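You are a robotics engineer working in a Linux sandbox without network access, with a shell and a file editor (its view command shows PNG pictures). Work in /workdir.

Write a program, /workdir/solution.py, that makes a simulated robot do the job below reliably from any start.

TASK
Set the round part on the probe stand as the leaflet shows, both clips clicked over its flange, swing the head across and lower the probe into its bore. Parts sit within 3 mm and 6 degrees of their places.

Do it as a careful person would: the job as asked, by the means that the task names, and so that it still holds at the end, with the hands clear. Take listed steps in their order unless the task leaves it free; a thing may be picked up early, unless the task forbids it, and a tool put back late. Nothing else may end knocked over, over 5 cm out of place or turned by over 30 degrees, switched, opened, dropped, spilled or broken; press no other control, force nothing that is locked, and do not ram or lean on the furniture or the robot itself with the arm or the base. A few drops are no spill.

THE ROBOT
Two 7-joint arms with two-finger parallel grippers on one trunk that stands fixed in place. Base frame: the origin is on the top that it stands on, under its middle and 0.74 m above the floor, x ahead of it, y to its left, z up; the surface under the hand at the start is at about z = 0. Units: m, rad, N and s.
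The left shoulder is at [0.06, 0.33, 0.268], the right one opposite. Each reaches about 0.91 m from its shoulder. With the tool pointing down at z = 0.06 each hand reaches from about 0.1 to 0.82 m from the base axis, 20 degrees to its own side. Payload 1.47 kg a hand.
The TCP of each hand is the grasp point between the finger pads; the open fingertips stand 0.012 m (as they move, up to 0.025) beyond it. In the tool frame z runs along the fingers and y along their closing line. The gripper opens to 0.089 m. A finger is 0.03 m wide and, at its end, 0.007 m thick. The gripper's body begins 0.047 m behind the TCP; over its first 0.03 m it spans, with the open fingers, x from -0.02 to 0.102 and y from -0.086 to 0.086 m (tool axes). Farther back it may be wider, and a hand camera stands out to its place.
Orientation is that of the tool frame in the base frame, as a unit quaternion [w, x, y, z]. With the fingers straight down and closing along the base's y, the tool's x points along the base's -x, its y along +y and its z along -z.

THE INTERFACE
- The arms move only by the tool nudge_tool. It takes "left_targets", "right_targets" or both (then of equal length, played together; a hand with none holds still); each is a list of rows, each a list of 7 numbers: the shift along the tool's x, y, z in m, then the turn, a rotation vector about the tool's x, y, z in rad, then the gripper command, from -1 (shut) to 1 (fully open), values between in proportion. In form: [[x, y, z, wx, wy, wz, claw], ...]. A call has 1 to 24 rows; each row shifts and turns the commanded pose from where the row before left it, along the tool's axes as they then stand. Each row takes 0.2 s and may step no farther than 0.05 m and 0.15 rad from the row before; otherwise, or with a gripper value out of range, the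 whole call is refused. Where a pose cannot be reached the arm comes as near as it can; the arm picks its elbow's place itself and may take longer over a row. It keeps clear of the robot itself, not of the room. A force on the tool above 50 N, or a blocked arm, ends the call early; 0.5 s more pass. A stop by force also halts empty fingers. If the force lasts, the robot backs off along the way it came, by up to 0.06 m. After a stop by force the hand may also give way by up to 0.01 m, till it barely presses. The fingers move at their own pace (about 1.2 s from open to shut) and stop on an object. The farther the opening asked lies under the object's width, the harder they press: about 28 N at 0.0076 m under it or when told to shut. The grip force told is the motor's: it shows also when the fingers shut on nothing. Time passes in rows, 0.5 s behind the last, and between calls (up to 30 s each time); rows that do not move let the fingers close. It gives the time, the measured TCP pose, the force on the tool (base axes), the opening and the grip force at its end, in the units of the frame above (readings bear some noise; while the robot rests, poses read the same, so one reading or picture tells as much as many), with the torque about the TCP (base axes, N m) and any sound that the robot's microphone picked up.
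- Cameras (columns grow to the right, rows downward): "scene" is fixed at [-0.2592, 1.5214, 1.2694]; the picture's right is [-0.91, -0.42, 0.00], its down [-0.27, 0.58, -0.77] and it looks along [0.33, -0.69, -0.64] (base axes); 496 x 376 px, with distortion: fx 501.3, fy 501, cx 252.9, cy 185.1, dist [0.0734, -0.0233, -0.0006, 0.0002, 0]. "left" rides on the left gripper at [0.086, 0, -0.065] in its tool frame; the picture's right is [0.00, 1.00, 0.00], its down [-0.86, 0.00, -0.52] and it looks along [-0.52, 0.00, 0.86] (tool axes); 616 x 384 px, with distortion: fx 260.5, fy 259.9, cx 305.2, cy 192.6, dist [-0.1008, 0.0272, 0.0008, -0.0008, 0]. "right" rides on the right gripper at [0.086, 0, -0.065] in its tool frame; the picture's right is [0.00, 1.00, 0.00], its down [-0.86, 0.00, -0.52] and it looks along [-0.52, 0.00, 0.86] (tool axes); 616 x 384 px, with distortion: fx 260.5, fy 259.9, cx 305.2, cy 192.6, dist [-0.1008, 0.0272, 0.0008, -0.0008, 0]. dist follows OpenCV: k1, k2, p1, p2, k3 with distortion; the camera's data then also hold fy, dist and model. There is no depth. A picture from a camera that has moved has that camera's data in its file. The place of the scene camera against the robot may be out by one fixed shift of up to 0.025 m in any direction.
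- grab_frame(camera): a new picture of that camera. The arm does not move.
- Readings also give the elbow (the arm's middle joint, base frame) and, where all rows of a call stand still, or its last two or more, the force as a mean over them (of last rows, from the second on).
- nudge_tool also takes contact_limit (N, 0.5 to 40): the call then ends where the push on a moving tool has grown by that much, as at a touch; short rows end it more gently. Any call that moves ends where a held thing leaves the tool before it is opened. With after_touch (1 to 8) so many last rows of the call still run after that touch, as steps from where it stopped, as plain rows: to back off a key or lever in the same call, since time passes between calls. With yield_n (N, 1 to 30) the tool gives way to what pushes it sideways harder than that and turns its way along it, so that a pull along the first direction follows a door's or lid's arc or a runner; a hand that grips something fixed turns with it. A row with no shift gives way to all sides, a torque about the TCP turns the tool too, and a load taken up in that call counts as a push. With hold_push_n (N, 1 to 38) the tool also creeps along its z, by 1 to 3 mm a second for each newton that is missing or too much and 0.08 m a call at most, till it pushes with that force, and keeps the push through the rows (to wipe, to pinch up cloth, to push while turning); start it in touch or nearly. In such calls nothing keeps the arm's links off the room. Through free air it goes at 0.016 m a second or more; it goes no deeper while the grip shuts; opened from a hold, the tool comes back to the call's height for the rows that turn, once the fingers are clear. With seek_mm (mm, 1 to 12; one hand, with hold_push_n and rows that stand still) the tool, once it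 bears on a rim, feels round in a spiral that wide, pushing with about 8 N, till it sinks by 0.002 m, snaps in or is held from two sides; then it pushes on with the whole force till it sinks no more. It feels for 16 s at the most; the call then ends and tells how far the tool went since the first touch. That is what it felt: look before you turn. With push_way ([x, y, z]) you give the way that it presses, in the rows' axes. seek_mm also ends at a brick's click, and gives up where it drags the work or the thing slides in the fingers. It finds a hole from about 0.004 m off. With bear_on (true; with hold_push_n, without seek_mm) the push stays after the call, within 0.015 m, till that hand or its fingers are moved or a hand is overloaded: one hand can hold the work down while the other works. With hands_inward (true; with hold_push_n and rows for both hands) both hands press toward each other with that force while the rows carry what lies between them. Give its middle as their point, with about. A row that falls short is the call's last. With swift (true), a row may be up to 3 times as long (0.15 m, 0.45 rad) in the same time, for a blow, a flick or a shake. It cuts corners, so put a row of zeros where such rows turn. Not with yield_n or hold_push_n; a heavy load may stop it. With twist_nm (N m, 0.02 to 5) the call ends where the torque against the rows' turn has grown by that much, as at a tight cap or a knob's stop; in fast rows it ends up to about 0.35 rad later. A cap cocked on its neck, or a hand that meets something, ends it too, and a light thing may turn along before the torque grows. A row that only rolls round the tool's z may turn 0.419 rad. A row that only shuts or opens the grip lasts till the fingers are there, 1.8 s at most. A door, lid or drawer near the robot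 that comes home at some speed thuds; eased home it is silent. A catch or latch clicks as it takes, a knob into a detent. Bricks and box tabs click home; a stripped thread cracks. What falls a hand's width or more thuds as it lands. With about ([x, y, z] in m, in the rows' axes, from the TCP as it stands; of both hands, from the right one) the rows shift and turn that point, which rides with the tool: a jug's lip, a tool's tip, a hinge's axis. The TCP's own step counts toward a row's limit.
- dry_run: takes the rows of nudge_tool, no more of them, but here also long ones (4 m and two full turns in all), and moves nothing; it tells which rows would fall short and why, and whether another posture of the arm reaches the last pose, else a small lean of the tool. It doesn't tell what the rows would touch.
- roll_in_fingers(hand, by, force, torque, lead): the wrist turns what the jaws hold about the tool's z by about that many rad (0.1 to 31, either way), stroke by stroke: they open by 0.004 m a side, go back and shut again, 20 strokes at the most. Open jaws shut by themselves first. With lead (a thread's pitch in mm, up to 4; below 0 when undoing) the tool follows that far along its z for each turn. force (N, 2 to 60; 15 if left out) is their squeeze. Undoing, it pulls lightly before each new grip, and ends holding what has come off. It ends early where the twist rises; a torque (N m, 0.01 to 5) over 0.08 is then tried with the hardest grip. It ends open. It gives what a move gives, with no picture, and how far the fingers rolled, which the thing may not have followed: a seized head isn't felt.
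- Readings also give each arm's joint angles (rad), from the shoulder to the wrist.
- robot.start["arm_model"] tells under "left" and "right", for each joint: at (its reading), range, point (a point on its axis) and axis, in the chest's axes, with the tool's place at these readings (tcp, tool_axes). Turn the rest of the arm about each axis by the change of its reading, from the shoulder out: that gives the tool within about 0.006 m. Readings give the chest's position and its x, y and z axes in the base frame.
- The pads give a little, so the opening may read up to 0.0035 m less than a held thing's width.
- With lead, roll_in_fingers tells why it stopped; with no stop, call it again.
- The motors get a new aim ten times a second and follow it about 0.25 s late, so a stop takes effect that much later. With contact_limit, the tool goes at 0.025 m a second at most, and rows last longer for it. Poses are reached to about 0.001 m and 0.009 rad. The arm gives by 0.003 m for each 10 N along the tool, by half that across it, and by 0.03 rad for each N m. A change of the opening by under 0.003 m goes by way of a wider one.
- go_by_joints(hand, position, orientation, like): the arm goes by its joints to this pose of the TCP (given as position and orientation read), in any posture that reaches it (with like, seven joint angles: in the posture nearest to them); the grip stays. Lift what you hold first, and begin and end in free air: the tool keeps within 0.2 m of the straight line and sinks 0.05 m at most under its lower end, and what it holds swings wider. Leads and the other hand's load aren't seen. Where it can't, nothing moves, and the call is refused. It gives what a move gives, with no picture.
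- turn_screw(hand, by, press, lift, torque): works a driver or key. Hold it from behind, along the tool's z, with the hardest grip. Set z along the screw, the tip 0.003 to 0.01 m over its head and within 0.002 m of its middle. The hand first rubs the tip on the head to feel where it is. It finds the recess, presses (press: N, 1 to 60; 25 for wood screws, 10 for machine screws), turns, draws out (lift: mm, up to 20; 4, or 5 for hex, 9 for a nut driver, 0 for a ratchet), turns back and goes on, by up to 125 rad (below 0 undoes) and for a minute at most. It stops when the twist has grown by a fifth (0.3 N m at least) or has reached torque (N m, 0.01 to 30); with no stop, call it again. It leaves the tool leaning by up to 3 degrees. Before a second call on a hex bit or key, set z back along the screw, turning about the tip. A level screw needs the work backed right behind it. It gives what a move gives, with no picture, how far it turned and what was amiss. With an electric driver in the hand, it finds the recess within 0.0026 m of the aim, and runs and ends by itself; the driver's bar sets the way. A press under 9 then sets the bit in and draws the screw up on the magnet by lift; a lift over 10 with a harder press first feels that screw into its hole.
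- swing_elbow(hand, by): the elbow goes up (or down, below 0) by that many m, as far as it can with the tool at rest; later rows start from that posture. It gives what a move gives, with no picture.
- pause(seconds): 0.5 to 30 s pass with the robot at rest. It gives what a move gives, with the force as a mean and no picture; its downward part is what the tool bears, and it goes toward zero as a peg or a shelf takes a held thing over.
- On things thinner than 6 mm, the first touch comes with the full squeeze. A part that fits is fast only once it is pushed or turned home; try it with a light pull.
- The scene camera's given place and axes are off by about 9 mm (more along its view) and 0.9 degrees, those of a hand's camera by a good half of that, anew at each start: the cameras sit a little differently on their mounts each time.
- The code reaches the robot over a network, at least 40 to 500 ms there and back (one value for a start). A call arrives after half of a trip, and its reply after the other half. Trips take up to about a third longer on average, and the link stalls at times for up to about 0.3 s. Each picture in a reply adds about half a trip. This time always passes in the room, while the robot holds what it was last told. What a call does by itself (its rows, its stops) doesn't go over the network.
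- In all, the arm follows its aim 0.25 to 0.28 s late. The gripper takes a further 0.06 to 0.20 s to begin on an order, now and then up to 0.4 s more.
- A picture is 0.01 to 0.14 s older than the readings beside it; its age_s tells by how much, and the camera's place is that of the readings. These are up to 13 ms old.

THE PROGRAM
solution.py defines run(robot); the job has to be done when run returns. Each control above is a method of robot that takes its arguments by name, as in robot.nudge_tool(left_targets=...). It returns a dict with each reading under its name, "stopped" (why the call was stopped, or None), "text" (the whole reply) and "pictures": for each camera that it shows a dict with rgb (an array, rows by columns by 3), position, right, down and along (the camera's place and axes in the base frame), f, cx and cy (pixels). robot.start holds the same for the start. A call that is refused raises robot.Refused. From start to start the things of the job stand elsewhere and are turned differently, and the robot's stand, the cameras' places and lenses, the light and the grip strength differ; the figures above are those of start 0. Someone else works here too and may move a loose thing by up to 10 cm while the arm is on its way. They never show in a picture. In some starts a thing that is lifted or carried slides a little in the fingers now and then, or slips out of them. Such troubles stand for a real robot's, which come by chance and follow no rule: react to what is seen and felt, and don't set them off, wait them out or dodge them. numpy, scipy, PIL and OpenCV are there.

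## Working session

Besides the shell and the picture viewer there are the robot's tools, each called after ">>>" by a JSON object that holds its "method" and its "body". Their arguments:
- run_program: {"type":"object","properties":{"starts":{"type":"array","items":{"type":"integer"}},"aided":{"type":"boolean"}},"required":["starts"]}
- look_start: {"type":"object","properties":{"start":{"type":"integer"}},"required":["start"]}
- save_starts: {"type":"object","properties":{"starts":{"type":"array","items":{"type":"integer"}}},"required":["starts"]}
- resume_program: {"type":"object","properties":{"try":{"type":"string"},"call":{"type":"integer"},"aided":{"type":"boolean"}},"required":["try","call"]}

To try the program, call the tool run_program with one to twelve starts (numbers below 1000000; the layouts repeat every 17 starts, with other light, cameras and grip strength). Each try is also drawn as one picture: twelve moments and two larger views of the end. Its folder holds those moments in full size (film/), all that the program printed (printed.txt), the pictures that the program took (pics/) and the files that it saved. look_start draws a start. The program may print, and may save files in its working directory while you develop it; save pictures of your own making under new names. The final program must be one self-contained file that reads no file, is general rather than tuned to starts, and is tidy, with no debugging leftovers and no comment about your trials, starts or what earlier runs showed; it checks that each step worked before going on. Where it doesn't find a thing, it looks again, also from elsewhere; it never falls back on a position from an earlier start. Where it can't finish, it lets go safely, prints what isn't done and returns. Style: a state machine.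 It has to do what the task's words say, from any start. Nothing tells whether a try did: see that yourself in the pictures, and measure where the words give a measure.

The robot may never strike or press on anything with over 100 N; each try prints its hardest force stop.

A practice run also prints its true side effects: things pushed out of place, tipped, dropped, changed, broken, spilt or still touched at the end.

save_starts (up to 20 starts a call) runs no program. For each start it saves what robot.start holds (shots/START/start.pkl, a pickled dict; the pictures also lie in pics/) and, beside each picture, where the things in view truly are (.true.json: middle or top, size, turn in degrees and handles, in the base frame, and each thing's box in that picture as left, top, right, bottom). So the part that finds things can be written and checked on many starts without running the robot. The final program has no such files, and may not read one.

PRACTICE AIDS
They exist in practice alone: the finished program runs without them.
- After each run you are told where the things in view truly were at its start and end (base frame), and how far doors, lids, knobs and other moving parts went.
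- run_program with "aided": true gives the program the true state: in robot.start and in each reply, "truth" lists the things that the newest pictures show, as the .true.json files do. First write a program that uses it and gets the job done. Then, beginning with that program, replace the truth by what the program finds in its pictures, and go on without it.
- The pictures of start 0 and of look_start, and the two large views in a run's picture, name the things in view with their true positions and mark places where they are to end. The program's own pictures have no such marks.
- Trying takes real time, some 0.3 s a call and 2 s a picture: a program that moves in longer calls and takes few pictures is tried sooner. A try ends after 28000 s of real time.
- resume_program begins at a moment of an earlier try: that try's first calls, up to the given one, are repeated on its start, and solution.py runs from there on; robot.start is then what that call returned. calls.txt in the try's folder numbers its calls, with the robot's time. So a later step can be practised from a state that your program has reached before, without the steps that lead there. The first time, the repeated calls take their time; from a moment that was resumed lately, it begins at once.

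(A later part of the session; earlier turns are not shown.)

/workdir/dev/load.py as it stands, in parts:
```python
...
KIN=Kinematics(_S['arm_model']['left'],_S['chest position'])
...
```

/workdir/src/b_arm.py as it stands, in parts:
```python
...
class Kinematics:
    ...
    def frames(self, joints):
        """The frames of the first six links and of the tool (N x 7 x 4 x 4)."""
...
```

```bash
cd /workdir && cat src/j_job.py; cat dev/hook.py dev/trace.py dev/off.py; cat lg
```

```text
# ---------------------------------------------------------------- the job

class Job:
    """The state machine: each state is a method that returns the next one."""

    LOOSE = (GLASS, PIN, PART, CLIP)
    PATIENCE = 10           # setbacks that one step may take

    def __init__(self, robot):
        self.arm, self.other_arm = Arm(robot, "left"), Arm(robot, "right")
        self.world = World(self.arm.kinematics.base)
        self.pilot = Pilot(self.arm, self.world)
        self.lookout = Lookout(robot, self.pilot)
        self.fitter = Fitter(self.pilot, self.lookout)
        self.stand = self.head = None
        self.seats, self.setbacks, self.searches, self.is_done = [], 0, 0, False
        self.seat = self.target = self.transfer = self.origin = self.last_seen = None

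    def run(self, state=None):
        state = state or self.get_ready
        while state:
            try:
                state = self.step(state)
            except Setback as setback:
                print(f"setback: {setback}")
                self.setbacks += 1
                state = self.recover if self.setbacks < self.PATIENCE + 4 else None
        self.report()

    def step(self, state):
        return state()

    def report(self):
        if self.is_done:
            print("done: the part is clipped to the stand and the probe is in its bore")
            return
        left = [f"setting {seat.name}" for seat in self.seats if not seat.thing] if self.seats else ["finding the stand"]
        print("not done: " + ", ".join(left + ["swinging the head across and lowering the probe"]))

    # ------------------------------------------------------------ what is known

    def loose(self, kind):
        seated = [seat.thing for seat in self.seats]
        return [thing for thing in self.world.things if thing.kind is kind and thing not in seated]

    def head_pose(self, angle, lowered=0.0):
        return self.stand.pose @ COLUMN @ turn(2, angle) @ shift(0, 0, -lowered)

    def head_state(self):
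        """How far the head is swung, and how far lowered."""
        state = difference(self.head_pose(0), self.head.pose)
        return state[5], -state[2]

    def take_stock(self, pictures, centre, radius, kinds=LOOSE):
        """Bring the known things up to date with what new pictures show within a circle; returns those seen."""
        seen = []
        for kind in kinds:
            seated = [seat.thing for seat in self.seats if seat.thing and seat.kind is kind]
            if len(seated) == kind.count:
                continue
            found = [thing for thing in find(kind, pictures, centre, radius, kind.count)
                     if not any(thing.overlaps(other) for other in seated)]
            kept = []
            for old in self.loose(kind):
                self.world.things.remove(old)
                same = [thing for thing in found if length(thing.middle - old.middle) < 0.02]
                if same:
                    same[0].troubles = old.troubles
                elif not is_gone(old, pictures):
                    kept.append(old)
            self.world.things += sorted(found + kept, key=lambda t: -t.quality)[:kind.count - len(seated)]
            seen += found
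        self.world.update_clutter(pictures)
        return [thing for thing in seen if thing in self.world.things]

    # ------------------------------------------------------------ states: looking

    def get_ready(self):
        """Raise both hands and park the one that is not needed."""
        for arm in (self.other_arm, self.arm):
            arm.slide(shift(0, 0, 0.38 - arm.pose[2, 3]) @ arm.pose, 0.045)
        kinematics = self.other_arm.kinematics
        options = kinematics.postures(shift(0.25, -0.62, 0.4) @ turn(2, 1.5) @ turn(1, np.pi))
        costs = 0.1 * np.abs(options - self.other_arm.joints).sum(1) - 3 * kinematics.frames(options)[:, 2, 2, 3]
        self.other_arm.jump(options[costs.argmin()])
        return self.find_stand

    def find_stand(self):
        """Look over the table from above, then round the stage, which also shows how the camera sits on its mount."""
        far = [self.lookout.look(np.array([[x, y, 0.3]]), 0.14, lean=0, yaw=0)
               for x, y in ((0.14, 0.72), (0.25, 0.48), (0.16, 0.12), (0.4, 0.2))]
        self.lookout.camera.learn_table(far)
        found = find(STAND, far, np.array([0.25, 0.4, 0]), 0.5)
        if not found:
            raise Setback("the stand is not to be seen")
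        stand = found[0]
        head = Thing(HEAD, stand.pose @ COLUMN)
        self.world.things[2:] = [stand, head]
        self.world.update_clutter(far)
        near = self.lookout.look_round(apply(stand.pose, rings((45, 42, 6))), 4, 0.19)
        stand.pose = calibrated(stand.pose, near, far)
        head.pose = stand.pose @ COLUMN
        self.stand, self.head, self.seats = stand, head, leaflet(stand.pose)
        self.world.clutter = Clutter()
        self.world.update_clutter(far + near)
        pictures = far + near + [
            self.lookout.look(apply(stand.pose, lattice([80, 150], [100, 160], [10])), 0.28, lean=45 * DEG),
            self.lookout.look(apply(stand.pose, lattice([80, 170], [-90, -200], [10])), 0.3, lean=20 * DEG)]
        self.take_stock(pictures, apply(stand.pose, [0, -0.08, 0]), 0.36, (HOLDER, *self.LOOSE))
        return self.choose

    def choose(self):
        """The leaflet's next step, and a thing for it; one that lies in the seat already comes first."""
        self.seat = next((seat for seat in self.seats if seat.thing is None), None)
        if self.seat is None:
            return self.swing
        things = self.loose(self.seat.kind)
        if not things:
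            return self.search
        self.target = min(things, key=lambda thing: thing.troubles - 0.5 * thing.is_upright - 0.3 * thing.quality
                          - 20 * (length(thing.middle - self.seat.pose[:3, 3]) < 0.035))
        return self.inspect if self.target.is_upright else self.inspect_holder

    def search(self):
        """Look for a missing thing where it was last seen, then all round the stand."""
        centre, pictures = apply(self.stand.pose, [0, -0.08, 0]), []
        if self.searches == 0 and self.last_seen is not None:
            centre = self.last_seen * [1, 1, 0]
            pictures = self.lookout.look_round(centre + rings((70, 10, 6)), 3, 0.26)
        else:
            for spot in apply(self.stand.pose @ turn(2, self.searches), rings((160, 10, 5))):
                with contextlib.suppress(NoWay):
                    pictures += self.lookout.look_round(spot + rings((70, 0, 6)), 2, 0.3)
        self.searches += 1
        self.take_stock(pictures, centre, 0.2 if len(pictures) <= 3 else 0.46)
        if not self.loose(self.seat.kind):
            raise Setback(f"no {self.seat.kind.name} is to be seen")
        return self.choose

    def inspect_holder(self):
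        """A thing that lies may have to be stood up in the holder, so its holes must be known well."""
        for holder in self.loose(HOLDER):
            pictures = self.lookout.look_round(apply(holder.pose, rings((45, 20, 6))), 3, 0.2, without=[holder])
            seen = rated(HOLDER, fit(HOLDER, holder.pose, pictures, (8, 5), np.diag([4 * MM, 4 * MM, 0, 0, 0, 4 * DEG])), pictures)
            if seen.quality > 0.4:
                holder.pose = seen.pose
            else:
                self.take_stock(pictures, holder.middle, 0.14, (HOLDER,))
        return self.inspect

    def inspect(self):
        """Close-ups of the chosen thing and its neighbours."""
        thing, pictures = self.target, []
        self.last_seen = thing.middle
        thing.troubles += 1
        for count in (3, 2):
            points = apply(thing.pose, thing.kind.shape.core[::3])
            pictures += self.lookout.look_round(points, count, without=[thing], earlier=pictures)
            seen = [other for other in self.take_stock(pictures, thing.middle, 0.07) if other.kind is thing.kind]
            if seen:
                thing = self.target = min(seen, key=lambda other: length(other.middle - thing.middle))
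                if thing.quality > 0.5 and length(thing.middle - points.mean(0)) < 0.035:
                    return self.plan
            elif thing not in self.world.things:
                break
        if seen and thing.quality > 0.35:
            return self.plan
        self.world.things = self.world.altered([thing]).things
        self.searches = 0
        raise Setback(f"the {thing.kind.name} is not where it was")

    # ------------------------------------------------------------ states: setting a thing

    def transfer_with(self, head_pose):
        """The best move for the chosen thing; one that is not yet due is only taken out of the way."""
        thing, pilot = self.target, Pilot(self.arm, self.world.altered([self.head], [Thing(HEAD, head_pose)]))
        seat = next(seat for seat in self.seats if seat.kind is thing.kind and not seat.thing)
        for play in (4 * MM, 2.5 * MM):
            planner = Planner(pilot, thing, seat, play)
            transfer = planner.best() if seat is self.seat else planner.detour()
            if transfer:
                return transfer
        return None

    def plan(self):
        """Find a hold that gets the thing on; failing that, make room for the fingers."""
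        thing, self.transfer = self.target, self.transfer_with(self.head.pose)
        if self.transfer:
            return self.pick
        is_parked = self.head_state()[0] < ASIDE / 2
        if length((thing.middle - apply(self.head.pose, KNOB.at))[:2]) < 0.14 or not is_parked:
            if self.transfer_with(self.head_pose(ASIDE if is_parked else PARKED)):
                self.setbacks += 1
                self.turn_head(ASIDE if is_parked else PARKED)
                return self.inspect
        neighbours = [other for kind in self.LOOSE for other in self.loose(kind)
                      if other is not thing and length(other.middle - thing.middle) < 0.08]
        if neighbours and self.setbacks < self.PATIENCE:
            self.setbacks += 1
            self.target = min(neighbours, key=lambda other: length(other.middle - thing.middle) + 0.03 * other.troubles)
            return self.inspect
        raise Setback(f"the fingers cannot get at the {thing.kind.name}")

    def pick(self):
        thing = self.target
        height = apply(thing.pose, thing.kind.shape.vertices)[:, 2].min()
        self.origin = Seat("its place", thing.kind, thing.pose, PEG_LENGTH * (thing.is_upright and height > 4 * MM), any_spin=False)
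        self.fitter.pick(thing, self.transfer.pick)
        return self.put

    def put(self):
        goal = self.transfer.goal
        self.last_seen = goal.pose[:3, 3]
        self.fitter.put(goal, self.transfer.put)
        if goal is self.seat:
            return self.check
        self.setbacks += 0.5
        return self.inspect if self.target.kind is self.seat.kind and self.setbacks < self.PATIENCE else self.recover

    def check(self):
        """See that the thing sits as the leaflet shows."""
        thing, seat, pictures = self.target, self.seat, []
        for count in (3, 2):
            pictures += self.lookout.look_round(apply(seat.pose, seat.kind.shape.core[::3]), count, without=[thing], earlier=pictures)
            seen = rated(seat.kind, seat.pose, pictures)
            self.seen = seen
            if seen.quality > 0.4 and seat.is_met_by(seen.pose):
                thing.pose, seat.thing, self.setbacks, self.searches = seat.pose, thing, 0, 0
                self.world.snags.clear()
                self.fitter.attempt = None
                return self.choose if self.head_state()[0] < ASIDE / 2 else self.park
        if seen.quality > 0.35:
            thing.pose = seen.pose
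        raise Setback(f"{seat.name} does not sit as it should")

    # ------------------------------------------------------------ states: the head

    def see_head(self):
        knob = apply(self.head.pose, KNOB.vertices[32::8])
        seen = find_head(self.head_pose(0), self.lookout.look_round(knob, 2, 0.2, without=[self.head]))
        self.seen = seen
        if seen.quality < 0.4:
            raise Setback("the head is not to be made out")
        self.head.pose = seen.pose

    def turn_head(self, angle):
        """Swing the head by its knob; at either end it is led against its stop."""
        self.see_head()
        start, lowered = self.head_state()
        beyond = {PARKED: -0.5 * DEG, ACROSS: 1.5 * DEG}.get(angle, 0)
        self.fitter.move_head(self.head, np.array([self.head_pose(a, lowered) for a in np.linspace(start, angle + beyond, 25)]))
        if abs(self.head_state()[0] - angle) > 3 * DEG:
            raise Setback("the head does not swing all the way")

    def park(self):
        self.turn_head(PARKED)
        return self.choose

    def swing(self):
        if abs(self.head_state()[0] - ACROSS) > 1.5 * DEG:
            self.turn_head(ACROSS)
        return self.lower

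    def lower(self):
        """Push the head down the column to its stop, which brings the probe into the bore."""
        self.see_head()
        angle, lowered = self.head_state()
        if abs(angle - ACROSS) > 2 * DEG:
            raise Setback("the probe is not over the bore")
        self.head.pose = self.head_pose(ACROSS, lowered)
        self.fitter.move_head(self.head, np.array([self.head_pose(ACROSS, z) for z in np.linspace(lowered, STROKE + 4 * MM, 25)]))
        return self.finish

    def finish(self):
        """With the hand clear, see that the head has stayed across and down."""
        self.see_head()
        angle, lowered = self.head_state()
        if abs(angle - ACROSS) > 2 * DEG or lowered < STROKE - 4 * MM:
            raise Setback("the head is not across and down")
        self.is_done = True
        return None

    # ------------------------------------------------------------ states: after a setback

    def recover(self):
        """Get the hand empty and clear, and go on from what is then known."""
        fitter = self.fitter
        if fitter.attempt:
            self.world.snags.append(fitter.attempt.grip)
        is_lost = fitter.thing and not fitter.has_hold and fitter.thing is not self.head
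        if is_lost:
            self.world.things = self.world.altered([fitter.thing]).things
            self.last_seen, self.searches, fitter.thing = fitter.held_pose[:3, 3], 0, None
        if fitter.thing and fitter.thing is not self.head:
            self.put_back()
        elif fitter.access:
            fitter.let_go()
        fitter.attempt = None
        if self.setbacks >= self.PATIENCE:
            return None
        return self.search if is_lost else self.choose if self.stand else self.find_stand

    def put_back(self):
        """Return the held thing to where it was taken from, or else set it down where the hand is."""
        fitter = self.fitter
        if fitter.access:
            fitter.withdraw()
        try:
            fitter.put(self.origin, self.transfer.pick)
        except NoWay:
            self.last_seen, self.searches = fitter.held_pose[:3, 3], 0
            fitter.set_down()


def run(robot):
    Job(robot).run()


# ---- development hook
import pickle,time
np.set_printoptions(precision=3,suppress=True,linewidth=190)
DESC=1
def describe(t):
    R=t.pose[:3,:3]; return f"{t.kind.name} q{t.quality:.2f} mid {(t.middle*1e3).round(1)} tilt {np.arccos(R[2,2].clip(-1,1))/DEG:.1f} axis {heading(R[:,2])/DEG:.0f} x {heading(R[:,0])/DEG:.0f}/{np.arcsin(R[2,0].clip(-1,1))/DEG:.0f}"
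class Proxy:
    def __init__(s,robot):
        s._r=robot; s.start=robot.start; s.state=robot.start; s.n=0; s.calls=0; s.log=open('log.txt','w'); s.raw=open('raw.pkl','wb'); s.truth=robot.start.get('truth')
    def __getattr__(s,name):
        f=getattr(s._r,name)
        if name=='Refused': return f
        def call(**kw):
            try: r=f(**kw); s.calls+=1
            except s._r.Refused as e: print(s.calls,name,'REFUSED',e,np.round(kw.get('like',0),2),file=s.log); raise
            if name!='grab_frame': pickle.dump((s.calls,name,kw,{k:v for k,v in r.items() if k.startswith('left') or k in('t','text')}),s.raw); s.raw.flush()
            if name=='grab_frame':
                p=dict(r['pictures'][kw['camera']]); p['rgb']=cv2.imencode('.png',p['rgb'][:,:,::-1])[1]; s.truth=r.get('truth')
                pickle.dump(dict(pic=p,state={k:v for k,v in s.state.items() if k not in('pictures','truth')},truth=r.get('truth')),open(f'v{s.n:03d}.pkl','wb')); print(f'{s.calls} PIC v{s.n:03d}',file=s.log); s.n+=1
            elif 'left_position' in r:
                s.state=r; notes=[l for l in r['text'].split('\n') if l and not re.match(r't:|stops so far|right|chest|left joints|left_(position|orientation|contact_force|torque|finger_gap|gripper_force|joint angles|elbow|mean force)',l)]
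                if name=='go_by_joints' and kw['hand']=='left':
                    dq=np.abs(np.array(kw['like'])-r['left_joint angles']).max(); notes.append(np.round(r['left_joint angles'],1))
                    if dq>0.2: notes+=['POSTURE',np.round(kw['like'],1)]
                rows=kw.get('left_targets'); what=name if rows is None else f"nudge{len(rows)} {(np.sum(rows,0)[:3]*1e3).round(1)} c{rows[-1][6]:.2f} "+str({k:(np.round(v,2).tolist()) for k,v in kw.items() if k!='left_targets'} or '')
                print(s.calls,f"t{r['t']}",what,'->',(np.array(r['left_position'])*1e3).round(1),'F',r['left_contact_force'],'gap',round(r['left_finger_gap']*1e3,1),r['left_gripper_force'],*[n.replace('(left hand): the force on the tool changed by as much as was asked; the commanded pose now lies on the row\'s line, as far along as the tool got','touch') if isinstance(n,str) else n for n in notes],file=s.log)
            s.log.flush(); return r
        return call
    def note(s,*a): print('#',*[round(float(x),2) if isinstance(x,np.floating) else x for x in a],file=s.log); s.log.flush()

KINDS={k.name:k for k in (STAND,HEAD,HOLDER,GLASS,PART,PIN,CLIP)}
MMDEG=np.array([1e3]*3+[1/DEG]*3)
lean=lambda a: round(np.arccos(-a.grip[2,2].clip(-1,1))/DEG)
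_see=Fitter.see_load
def _see_load(s,guess):
    out=_see(s,guess); m=shift(s.thing.kind.shape.middle); d=out@m; g=guess@m
    s.lookout.robot.note('load',((d[:3,3]-g[:3,3])*1e3).round(1),(g[:3,:3]@difference(g,d)[3:]/DEG).round(1)); return out
Fitter.see_load=_see_load
_wi=Fitter.work_in
def _work_in(s,seat,hi):
    h=lambda: round((s.held_pose[2,3]-seat.pose[2,3])*1e3,1); h0=h()
    try: _wi(s,seat,hi)
    finally: s.lookout.robot.note('height',h0,'->',h(),'lim',round(hi*1e3,1),'off',((s.arm.pose[:2,3]-s.access.grip[:2,3])*1e3).round(1))
Fitter.work_in=_work_in
class TracedJob(Job):
    def step(s,state):
        r=s.lookout.robot; t0=time.process_time(); name=state.__name__
        if name in('choose','inspect','plan','swing','lower','check') and s.stand and not s.fitter.thing: s.save(name)
        r.note('STATE',name,'call',r.calls); s.seen=None
        try: nxt=state()
        except Setback as e: r.note('SETBACK',e); raise
        finally:
            if s.seen and name=='check': m=shift(s.seat.kind.shape.middle); r.note('check',s.seat.name,round(s.seen.quality,2),(difference(s.seat.pose@m,s.seen.pose@m)*MMDEG).round(1))
            elif s.seen: r.note('head',round(s.seen.quality,2),(difference(s.head_pose(0),s.seen.pose)*MMDEG).round(1)[[5,2]],'now',(np.array(s.head_state())*[1/DEG,1e3]).round(1))
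            if time.process_time()-t0>15: r.note('cpu',round(time.process_time()-t0))
        if name in('find_stand','search'):
            r.note('cam',(difference(np.eye(4),s.lookout.camera.correction)*1e3).round(1),'stand',(s.stand.pose[:3,3]*1e3).round(1))
            for t in s.world.things[4:]: r.note('   ',describe(t))
        if name in('inspect',): r.note('   ',describe(s.target))
        if name=='inspect_holder': r.note('   ',*map(describe,s.loose(HOLDER)))
        if name=='plan' and s.transfer: t=s.transfer; r.note('plan',t.goal.name,(t.goal.pose[:2,3]*1e3).round(),round(t.cost,1),'lean',lean(t.pick),lean(t.put),'width',round(t.pick.width*1e3,1),'lift',(t.pick.lift*1e3).round(),'at',(inverse(t.pick.hold)[:3,3]*1e3).round(1))
        return nxt
    def save(s,name):
        c=s.lookout.camera; T=s.world.things; ix=lambda t:T.index(t) if t in T else None
        pickle.dump(dict(state=name,cam=(c.correction,c.gains,c.table_green),things=[(t.kind.name,t.pose,t.quality,t.troubles) for t in T[2:]],heights=s.world.clutter.heights.astype(np.float32),
            seats=[ix(x.thing) for x in s.seats],target=ix(s.target),joints=s.arm.joints,opening=s.arm.opening,last_seen=s.last_seen,start=s.start),open(f's{s.lookout.robot.calls:03d}.pkl','wb'))
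    def restore(s,d):
        c=s.lookout.camera; c.correction,c.gains,c.table_green=d['cam']; T=s.world.things
        T+=[Thing(KINDS[n],p,q,k) for n,p,q,k in d['things']]; s.world.clutter.heights=d['heights']; s.world.clutter.rebuild()
        s.stand,s.head=T[2:4]; s.seats=leaflet(s.stand.pose)
        for x,k in zip(s.seats,d['seats']): x.thing=T[k] if k else None
        s.target=T[d['target']] if d['target'] else None; s.seat=next((x for x in s.seats if not x.thing),None); s.arm.opening=d['opening']; s.last_seen=d['last_seen']
        return getattr(s,d['state'])
def begin(robot,resume=None):
    d=None
    if resume:
        d=pickle.load(open(f'/workdir/runs/{resume[0]}/s{resume[1]:03d}.pkl','rb'))
        robot.start={**d['start'],**{k:v for k,v in robot.start.items() if k!='pictures'}}
    p=Proxy(robot); job=TracedJob(p)
    job.start={k:v for k,v in robot.start.items() if k!='pictures'}; job.start['pictures']={'left':{**robot.start['pictures']['left'],'rgb':np.zeros(robot.start['pictures']['left']['rgb'].shape[:2]+(0,),np.uint8)}}
    if d: p.calls=resume[1]
    return job,(job.restore(d) if d else None)
RESUME=None
def run(robot):
    t0=time.time(); job,state=begin(robot,RESUME); job.run(state); print('real',round(time.time()-t0),'cpu',round(time.process_time()),'seated',sum(x.thing is not None for x in job.seats))
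exec(open('/workdir/dev/load.py').read())
_d=describe
exec(open('/workdir/dev/trace.py').read())
class Fake:
    class Refused(Exception): pass
    calls=0
    def note(s,*a): print('#',*[round(float(x),2) if isinstance(x,np.floating) else x for x in a])
def offline(run,call):
    d=pickle.load(open(f'/workdir/runs/{run}/s{call:03d}.pkl','rb')); r=Fake(); r.start=dict(d['start'])
    job=TracedJob(r); job.restore(d); setq(job,d['joints']); return job
def setq(job,q):
    T=KIN.frames(q)[0,6]; job.arm.reply={**job.arm.reply,'left_joint angles':q,'left_position':T[:3,3],'left_orientation':np.roll(Rotation.from_matrix(T[:3,:3]).as_quat(),1)}
def pics(run,ks,job): return load([f'/workdir/runs/{run}/v{k:03d}.pkl' for k in ks],job.lookout.camera)
def last(run,i=-1): return int(sorted(glob.glob(f'/workdir/runs/{run}/s[0-9]*.pkl'))[i][-7:-4])
SURVEYS=[r.split('/')[-1] for r in sorted(glob.glob('/workdir/runs/02[12]_*')) if glob.glob(r+'/s0*.pkl')]
def truthof(P,name):
    L={}
    for p in P:
        for t in (p.truth['things'] if isinstance(p.truth,dict) else p.truth or []):
            if t['name']==name: L[tuple(np.round(t['centre'][:2],2))]=t
    return list(L.values())
def layout(k):
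    d=pickle.load(open(f'/workdir/lay/s{k:03d}.pkl','rb')); r=Fake(); r.start=dict(d['start'])
    job=TracedJob(r); job.restore(d); setq(job,np.array([-.5,-.5,.1,2.2,0,1.4,1.])); return job
LAYOUTS=[int(f[-7:-4]) for f in sorted(glob.glob('/workdir/lay/s*.pkl'))]

def raw(run):
    f=open(f'/workdir/runs/{run}/raw.pkl','rb'); out={}
    try:
        while True: c=pickle.load(f); out[c[0]]=c[1:]
    except EOFError: return out
def poseof(r):
    T=shift(r['left_position']); T[:3,:3]=Rotation.from_quat(np.roll(r['left_orientation'],-1)).as_matrix(); return T
#!/bin/bash
# compact log: lg run [from] [to]
sed 's/stopped in row . (left hand): it sank and bears again, or is held from two sides; the commanded pose is now the measured one/SANK/; s/.push_way.: \[[^]]*\]//; s/go_by_joints/go/; s/.contact_limit.: /lim/; s/the left tool went since the first touch/went/; s/stops so far: [^[]*N)\?//; s/  */ /g' /workdir/runs/$1*/log.txt | awk -v a=${2:-0} -v b=${3:-99999} '$1+0>0{c=$1+0} c>=a&&c<=b' | cut -c1-${W:-260}
```

```bash
cd /workdir && ls runs/031_start42 runs/031_start42/pics runs/030_start42; cat runs/031_start42/printed.txt | head -30; W=300 ./lg 029_start42 70 84
```

```text
runs/030_start42:
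calls.txt
film
film.png
pics
printed.txt
solution.py

runs/031_start42:
calls.txt
film
film.png
pics
printed.txt
solution.py

runs/031_start42/pics:
103_left.json
103_left.png
104_scene.json
104_scene.png
t: 165.6
left_position: [0.3392, 0.4677, 0.1839]
left_orientation: [0.101, 0.717, 0.676, -0.135]
left_contact_force: [0.7, -0.2, -1.7]
left_torque: [0.05, 0.04, -0.07]
left_finger_gap: 0.0119
left_gripper_force: 28.1
left_joint angles: [-0.33, -0.307, -0.276, 2.461, 0.173, 1.216, 0.848]
left_elbow: [0.0159, 0.3313, 0.5631]
right_position: [0.2496, -0.6198, 0.3998]
right_orientation: [0.002, -0.682, 0.731, -0.001]
right_contact_force: [-0.2, -0.3, -0.2]
right_torque: [0.01, -0.05, 0.02]
right_finger_gap: 0.0889
right_gripper_force: 0.1
right_joint angles: [-0.998, -0.412, 0.003, 1.95, 0.005, 1.604, 0.644]
right_elbow: [0.0223, -0.2737, 0.5564]
chest position: [-0.0001, 0.0, 0.268]
chest axes: [[1.0, 0.0001, -0.0001], [-0.0001, 1.0, 0.0], [0.0001, 0.0, 1.0]]
stops so far: 1, the hardest at 57 N
stopped (left hand): the force on the tool passed its limit at 57 N (the readings are from after
70 PIC v021
# centring pin q0.75 mid [309.2 311.3 18.5] tilt 0.0 axis 49 x 85/-0
# STATE plan call 70
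# plan centring pin 1 [299. 618.] 1.5 lean 20 20 width 12.0 lift [ 0. -0. 45.] at [16.2 0. 40.2]
# STATE pick call 70
71 t147.4 nudge1 [0. 0. 0.] c-0.55 -> [324.5 311.1 106.9] F [-0.2, 0.3, 0.2] gap 19.6 0.1
72 t152.7 go -> [309. 312.7 88. ] F [1.2, -0.1, 0.3] gap 19.6 0.1 [ 0.5 -0.5 -0.2 2.9 -0.6 0.9 -0.9]
73 PIC v022
74 t156.3 nudge10 [15.4 0. 42.3] c-0.55 {lim4.0} -> [308.9 312.8 43. ] F [0.4, -0.1, -0.2] gap 19.6 0.1
75 t157.8 nudge1 [0. 0. 0.] c-1.00 -> [308.9 312.7 43.1] F [0.7, 1.1, 0.5] gap 12.1 28.0
76 PIC v023
# load [-0.2 -0.4 -0. ] [-0. -1. -0.]
77 t161.2 nudge7 [-15.4 0. -42.3] c-1.00 {lim13.0} -> [309. 312.3 87.8] F [0.5, -0.5, -0.8] gap 12.1 28.2
# STATE put call 77
78 t162.5 go -> [306.8 295.1 134.4] F [0.1, 0.2, -0.1] gap 12.1 27.5 [ 0.5 -0.6 -0.1 2.8 -0.5 1. -1. ]
79 t165.6 go -> [339.2 467.5 183.8] F [-0.3, -0.6, -1.5] gap 12.1 28.2 (the readings are from after the stop); the commanded pose is now the measured one [-0.3 -0.3 -0.3 2.5 0.2 1.2 0.8] POSTURE [-0.8 -0.5 -0.2 2.6 0.2 0.9 2. ]
# SETBACK the arm stopped on its way (stopped (left hand): the force on the tool passed its limit at 57 N (the readings are from after the stop); the commanded pose is now the measured one)
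# STATE recover call 79
80 t167.0 go -> [322.3 426.2 175.9] F [-0.9, -0.9, -0.1] gap 12.1 28.0 [-0.2 -0.4 -0.2 2.5 0.1 1.3 0.6]
81 t169.6 go -> [308. 321.7 104.9] F [1.0, -0.6, 0.6] gap 12.1 27.7 [ 0.3 -0.5 -0.1 2.9 -0.4 0.9 -0.9]
82 t170.7 go -> [309.1 312.7 88.3] F [0.0, -0.2, -0.2] gap 12.1 27.9 [ 0.4 -0.5 -0.1 2.9 -0.5 0.8 -1. ]
83 PIC v024
# load [0.1 0. 0.9] [ 0. -1.2 0. ]
84 t172.4 nudge2 [-0. 0. 0.] c-1.00 {lim4.0} -> [309. 312.9 88.3] F [0.2, -0.2, -0.6] gap 12.1 27.7 
```

View /workdir/runs/031_start42/pics/104_scene.png

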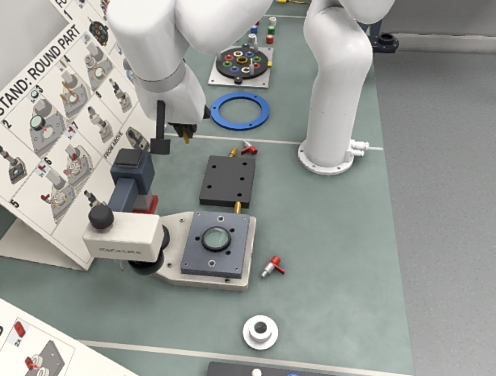

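View /workdir/runs/031_start42/pics/103_left.png

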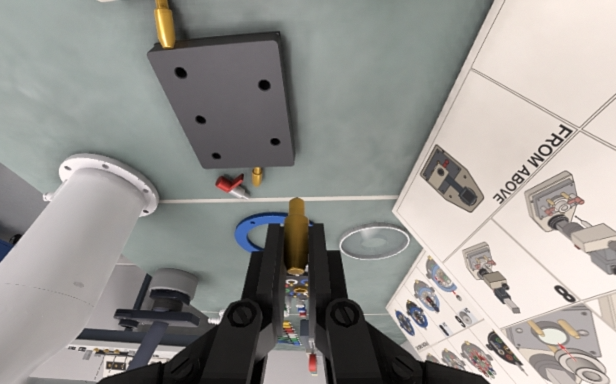

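```bash
cd /workdir && sed -n 76,82p runs/029_start42/calls.txt | cut -c1-400; cat dev/load.py | head -40; ls runs/029_start42 | head -5;  ls runs/029_start42/s*.pkl | head -20
```

```text
76 158.1 s grab_frame
77 161.2 s nudge_tool
78 162.5 s go_by_joints
79 165.6 s go_by_joints
80 167.0 s go_by_joints
81 169.6 s go_by_joints
82 170.7 s go_by_joints
import glob,pickle,time,sys
for _f in sorted(glob.glob('/workdir/src/*.py')): exec(compile(open(_f).read(),_f,'exec'))
np.set_printoptions(precision=3,suppress=True,linewidth=190)
S0=_S=pickle.load(open('/workdir/shots/0/start.pkl','rb'))
KIN=Kinematics(_S['arm_model']['left'],_S['chest position'])
def load(files,camera=None):
    out=[]
    for f in files:
        d=pickle.load(open(f,"rb"))
        if d["pic"]["rgb"].ndim<3: d["pic"]["rgb"]=cv2.imdecode(d["pic"]["rgb"],1)[:,:,::-1].copy()
        st=d['state']; camera=camera or Camera(d['pic'])
        T=shift(st['left_position']); T[:3,:3]=Rotation.from_quat(np.roll(st['left_orientation'],-1)).as_matrix()
        fs=finger_spheres(st['left_finger_gap']); c,r=KIN.link_spheres(KIN.frames(np.array(st['left_joint angles'])))
        p=Picture(camera,d['pic'],np.vstack([np.c_[apply(T,fs[:,:3]),fs[:,3]],np.c_[c[0],r]])); p.name=f.split('/')[-1][:-4]; p.tool=T; p.truth=d.get('truth'); p.state=st; out.append(p)
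    return out
def describe(t):
    R=t.pose[:3,:3]; return f"{t.kind.name} q{t.quality:.2f} mid {(t.middle*1e3).round(1)} tilt {np.arccos(R[2,2].clip(-1,1))/DEG:.1f} axis {heading(R[:,2])/DEG:.0f} x {heading(R[:,0])/DEG:.0f}/{np.arcsin(R[2,0].clip(-1,1))/DEG:.0f}"
def draw(p,things,scale=2,around=None,half=50):
    im=cv2.resize(p.rgb[:,:,::-1].astype(np.uint8),None,fx=scale,fy=scale,interpolation=cv2.INTER_CUBIC)
    for t in things:
        pts,n,seen,ok=p.edges(t.kind,t.pose,2.5)
        for uv,o in zip(p.project(apply(t.pose,pts)),ok): cv2.circle(im,tuple(((uv+.5)*scale*16-8).astype(int).tolist()),12,(255,255,0) if o else (255,0,255),-1,cv2.LINE_AA,4)
    if around is not None:
        c=((p.project(around).clip(-999,1999)+.5)*scale).astype(int); h=half*scale
        im=cv2.getRectSubPix(im,(2*h,2*h),(float(c[0]),float(c[1])))
    return im
def sheet(ims,n,out='/workdir/pics/a.png'):
    h=max(i.shape[0] for i in ims);w=max(i.shape[1] for i in ims)
    ims=[cv2.copyMakeBorder(i,0,h-i.shape[0],0,w-i.shape[1],0) for i in ims]
    while len(ims)%n: ims.append(ims[0]*0)
    cv2.imwrite(out,np.vstack([np.hstack(ims[i:i+n]) for i in range(0,len(ims),n)]))
def loadrun(run):
    P=load(sorted(glob.glob(f'/workdir/runs/{run}/v*.pkl'))); cam=P[0].camera; cam.learn_table(P[:4])
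    cam.correction,sp=pickle.load(open(f'/workdir/runs/{run}/calib.pkl','rb')); return P,Thing(STAND,sp)
calls.txt
film
film.png
log.txt
pics
runs/029_start42/s031.pkl
runs/029_start42/s038.pkl
runs/029_start42/s055.pkl
runs/029_start42/s064.pkl
runs/029_start42/s070.pkl
runs/029_start42/s088.pkl
runs/029_start42/s097.pkl
runs/029_start42/s105.pkl
runs/029_start42/s128.pkl
runs/029_start42/s136.pkl
runs/029_start42/s156.pkl
runs/029_start42/s170.pkl
runs/029_start42/s177.pkl
runs/029_start42/s184.pkl
runs/029_start42/s202.pkl
runs/029_start42/s210.pkl
runs/029_start42/s225.pkl
runs/029_start42/s235.pkl
runs/029_start42/s242.pkl
runs/029_start42/s257.pkl
```

```bash
cd /workdir && export OMP_NUM_THREADS=1 && cat > /tmp/a.py <<'E'
exec(open('/workdir/dev/off.py').read())
q0=np.array([0.517,-0.588,-0.113,2.85,-0.457,1.045,-0.97]); q1=np.array([-0.8,-0.5,-0.2,2.6,0.2,0.9,2.0]); qs=np.array([-0.33,-0.307,-0.276,2.461,0.173,1.216,0.848])
T0,T1,Ts=KIN.frames(np.array([q0,q1,qs]))[:,6]
print(T0[:3,3],T1[:3,3],Ts[:3,3]); print('z',T0[:3,2],T1[:3,2],Ts[:3,2]);print('x',T0[:3,0],T1[:3,0],Ts[:3,0])
for s in (0.5,0.55,0.6,0.65,0.7):
    T=KIN.frames(q0+s*(q1-q0))[0,6]; print(s,T[:3,3],T[:3,2],T[:3,0])
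print(KIN.sense, KIN.low,KIN.high)
E
python /tmp/a.py; grep -h -B1 -A1 "arm stopped on its way" runs/0[12]*/log.txt | grep " go" | cut -c1-330 | head; grep -h " go_by" runs/029_start4*/log.txt | awk '{print $2}' | head -0
```

```text
[0.307 0.295 0.135] [0.285 0.602 0.213] [0.34  0.468 0.184]
z [ 0.032  0.34  -0.94 ] [ 0.284 -0.022 -0.958] [-0.056 -0.327 -0.943]
x [-0.086 -0.936 -0.342] [-0.958  0.041 -0.285] [ 0.05   0.943 -0.33 ]
0.5 [0.337 0.421 0.163] [-0.02   0.021 -1.   ] [ 0.754  0.657 -0.001]
0.55 [0.337 0.437 0.167] [ 0.001 -0.004 -1.   ] [ 0.578  0.816 -0.002]
0.6 [0.336 0.454 0.172] [ 0.026 -0.024 -0.999] [ 0.37   0.929 -0.013]
0.65 [0.335 0.471 0.176] [ 0.053 -0.041 -0.998] [ 0.141  0.989 -0.033]
0.7 [0.332 0.489 0.181] [ 0.083 -0.053 -0.995] [-0.095  0.994 -0.061]
[-1.  1. -1.  1. -1.  1. -1.] [-3.054 -2.025 -3.054 -0.052 -3.054 -1.658 -3.054] [3.054 2.059 3.054 3.159 3.054 3.107 3.054]
45 t99.5 go_by_joints -> [414.6 756.4 225.3] F [-0.6, -3.9, 7.0] gap 88.8 0.1 stops so far: 1, the hardest at 50 N stopped (left hand): the force on the tool passed its limit at 50 N (the readings are from after the stop); the commanded pose is now the measured one [-0.9  0.5  0.1  1.4 -0.3  1.5 -0. ] POSTURE [-0.9  0.7  0.   1.
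55 t140.1 go_by_joints -> [113.9 229.   76.5] F [-0.1, -0.9, 0.0] gap 89.0 0.0 stops so far: 1 stopped (left hand): the arm was blocked (arm near the robot's body); the commanded pose is now the measured one [ 2.4 -0.3 -1.4  2.7  3.  -0.8 -2.4] POSTURE [ 2.6 -0.6 -1.4  2.7  2.6 -1.  -2.2]
56 t141.2 go_by_joints -> [113.8 229.   76.5] F [0.9, -0.1, 0.5] gap 89.0 0.0 stops so far: 2 stopped (left hand): the arm was blocked (arm near the robot's body); the commanded pose is now the measured one [ 2.4 -0.3 -1.4  2.7  3.  -0.8 -2.4] POSTURE [ 2.6 -0.6 -1.4  2.7  2.6 -1.  -2.2]
87 t200.7 go_by_joints -> [180.  247.7 121.9] F [0.4, 0.1, -0.2] gap 14.9 1.3 stops so far: 2 stopped (left hand): the held thing left the tool; the commanded pose is now the measured one [-0.3  0.2  1.1  2.5 -0.2  1.6 -2.9] POSTURE [-0.2  0.5  1.2  2.5 -0.4  1.7 -2.7]
53 t126.9 go_by_joints -> [264.1 513.8 113.7] F [-0.1, 0.7, 0.8] gap 11.7 1.5 stopped (left hand): the held thing left the tool; the commanded pose is now the measured one [-0.3 -0.5  0.   2.9 -0.9  0.9 -0.9]
312 t630.0 go_by_joints -> [400.   14.2 311.5] F [0.4, 0.3, -0.3] gap 0.0 21.8 heard: thud stopped (left hand): the held thing left the tool; the commanded pose is now the measured one [ 0.8 -0.5 -0.   2.6  0.8  0.2  1. ]
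344 t697.1 go_by_joints -> [193.1 127.3 125.9] F [0.0, -0.1, -0.1] gap 0.0 22.8 stopped (left hand): the held thing left the tool; the commanded pose is now the measured one [ 1.1  0.  -0.1  2.4 -0.1  1.5  1.5] POSTURE [ 1.7  0.6 -0.5  2.  -0.3  1.9  2.7]
79 t165.6 go_by_joints -> [339.2 467.5 183.8] F [-0.3, -0.6, -1.5] gap 12.1 28.2 stops so far: 1, the hardest at 57 N stopped (left hand): the force on the tool passed its limit at 57 N (the readings are from after the stop); the commanded pose is now the measured one [-0.3 -0.3 -0.3  2.5  0.2  1.2  0.8] POSTURE [-0.8 -0.5 -0.2 
```

```bash
cd /workdir && for f in $(grep -l "arm stopped on its way" runs/0[12]*/log.txt); do n=$(grep -n "go_by.*stopped (left" $f | cut -d: -f1 | head -3); for k in $n; do echo $f; head -$k $f | grep "go_by" | tail -2 | sed 's/stop.*measured one//; s/F \[[^]]*\]//' | cut -c1-200; done; done | head -40
```

```text
runs/022_start26/log.txt
44 t98.5 go_by_joints -> [427.1 766.5 277.3]  gap 88.8 0.1 [-0.9  0.5  0.2  1.3 -0.3  1.6  0.1]
45 t99.5 go_by_joints -> [414.6 756.4 225.3]  gap 88.8 0.1  [-0.9  0.5  0.1  1.4 -0.3  1.5 -0. ] POSTURE [-0.9  0.7  0.   1.5 -0.2  1.6 -0.2]
runs/026_start39/log.txt
48 go_by_joints REFUSED it found no way there; nothing moved [ 2.44 -0.64 -1.35  2.79  2.64 -0.87 -1.97]
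55 t140.1 go_by_joints -> [113.9 229.   76.5]  gap 89.0 0.0  [ 2.4 -0.3 -1.4  2.7  3.  -0.8 -2.4] POSTURE [ 2.6 -0.6 -1.4  2.7  2.6 -1.  -2.2]
runs/026_start39/log.txt
55 t140.1 go_by_joints -> [113.9 229.   76.5]  gap 89.0 0.0  [ 2.4 -0.3 -1.4  2.7  3.  -0.8 -2.4] POSTURE [ 2.6 -0.6 -1.4  2.7  2.6 -1.  -2.2]
56 t141.2 go_by_joints -> [113.8 229.   76.5]  gap 89.0 0.0  [ 2.4 -0.3 -1.4  2.7  3.  -0.8 -2.4] POSTURE [ 2.6 -0.6 -1.4  2.7  2.6 -1.  -2.2]
runs/026_start39/log.txt
86 t198.6 go_by_joints -> [300.1 270.1 247.9]  gap 51.2 27.7 stops so far: 2 [-0.  -0.2  0.3  2.2  0.   1.8 -2.6]
87 t200.7 go_by_joints -> [180.  247.7 121.9]  gap 14.9 1.3  [-0.3  0.2  1.1  2.5 -0.2  1.6 -2.9] POSTURE [-0.2  0.5  1.2  2.5 -0.4  1.7 -2.7]
runs/027_start43/log.txt
52 t124.9 go_by_joints -> [145.6 625.9 212.7]  gap 51.0 20.0 [-0.6 -0.9 -0.2  3.  -1.1  1.1 -1.5]
53 t126.9 go_by_joints -> [264.1 513.8 113.7]  gap 11.7 1.5  [-0.3 -0.5  0.   2.9 -0.9  0.9 -0.9]
runs/029_start39/log.txt
311 go_by_joints REFUSED it found no way there; nothing moved [ 0.93 -0.56 -0.26  2.47  1.43 -0.43  1.36]
312 t630.0 go_by_joints -> [400.   14.2 311.5]  gap 0.0 21.8 heard: thud  [ 0.8 -0.5 -0.   2.6  0.8  0.2  1. ]
runs/029_start39/log.txt
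343 t695.9 go_by_joints -> [192.9 127.1 125.8]  gap 15.1 0.4 heard: thud [ 1.1  0.  -0.1  2.4 -0.1  1.5  1.5]
344 t697.1 go_by_joints -> [193.1 127.3 125.9]  gap 0.0 22.8  [ 1.1  0.  -0.1  2.4 -0.1  1.5  1.5] POSTURE [ 1.7  0.6 -0.5  2.  -0.3  1.9  2.7]
runs/029_start42/log.txt
78 t162.5 go_by_joints -> [306.8 295.1 134.4]  gap 12.1 27.5 [ 0.5 -0.6 -0.1  2.8 -0.5  1.  -1. ]
79 t165.6 go_by_joints -> [339.2 467.5 183.8]  gap 12.1 28.2  [-0.3 -0.3 -0.3  2.5  0.2  1.2  0.8] POSTURE [-0.8 -0.5 -0.2  2.6  0.2  0.9  2. ]
```

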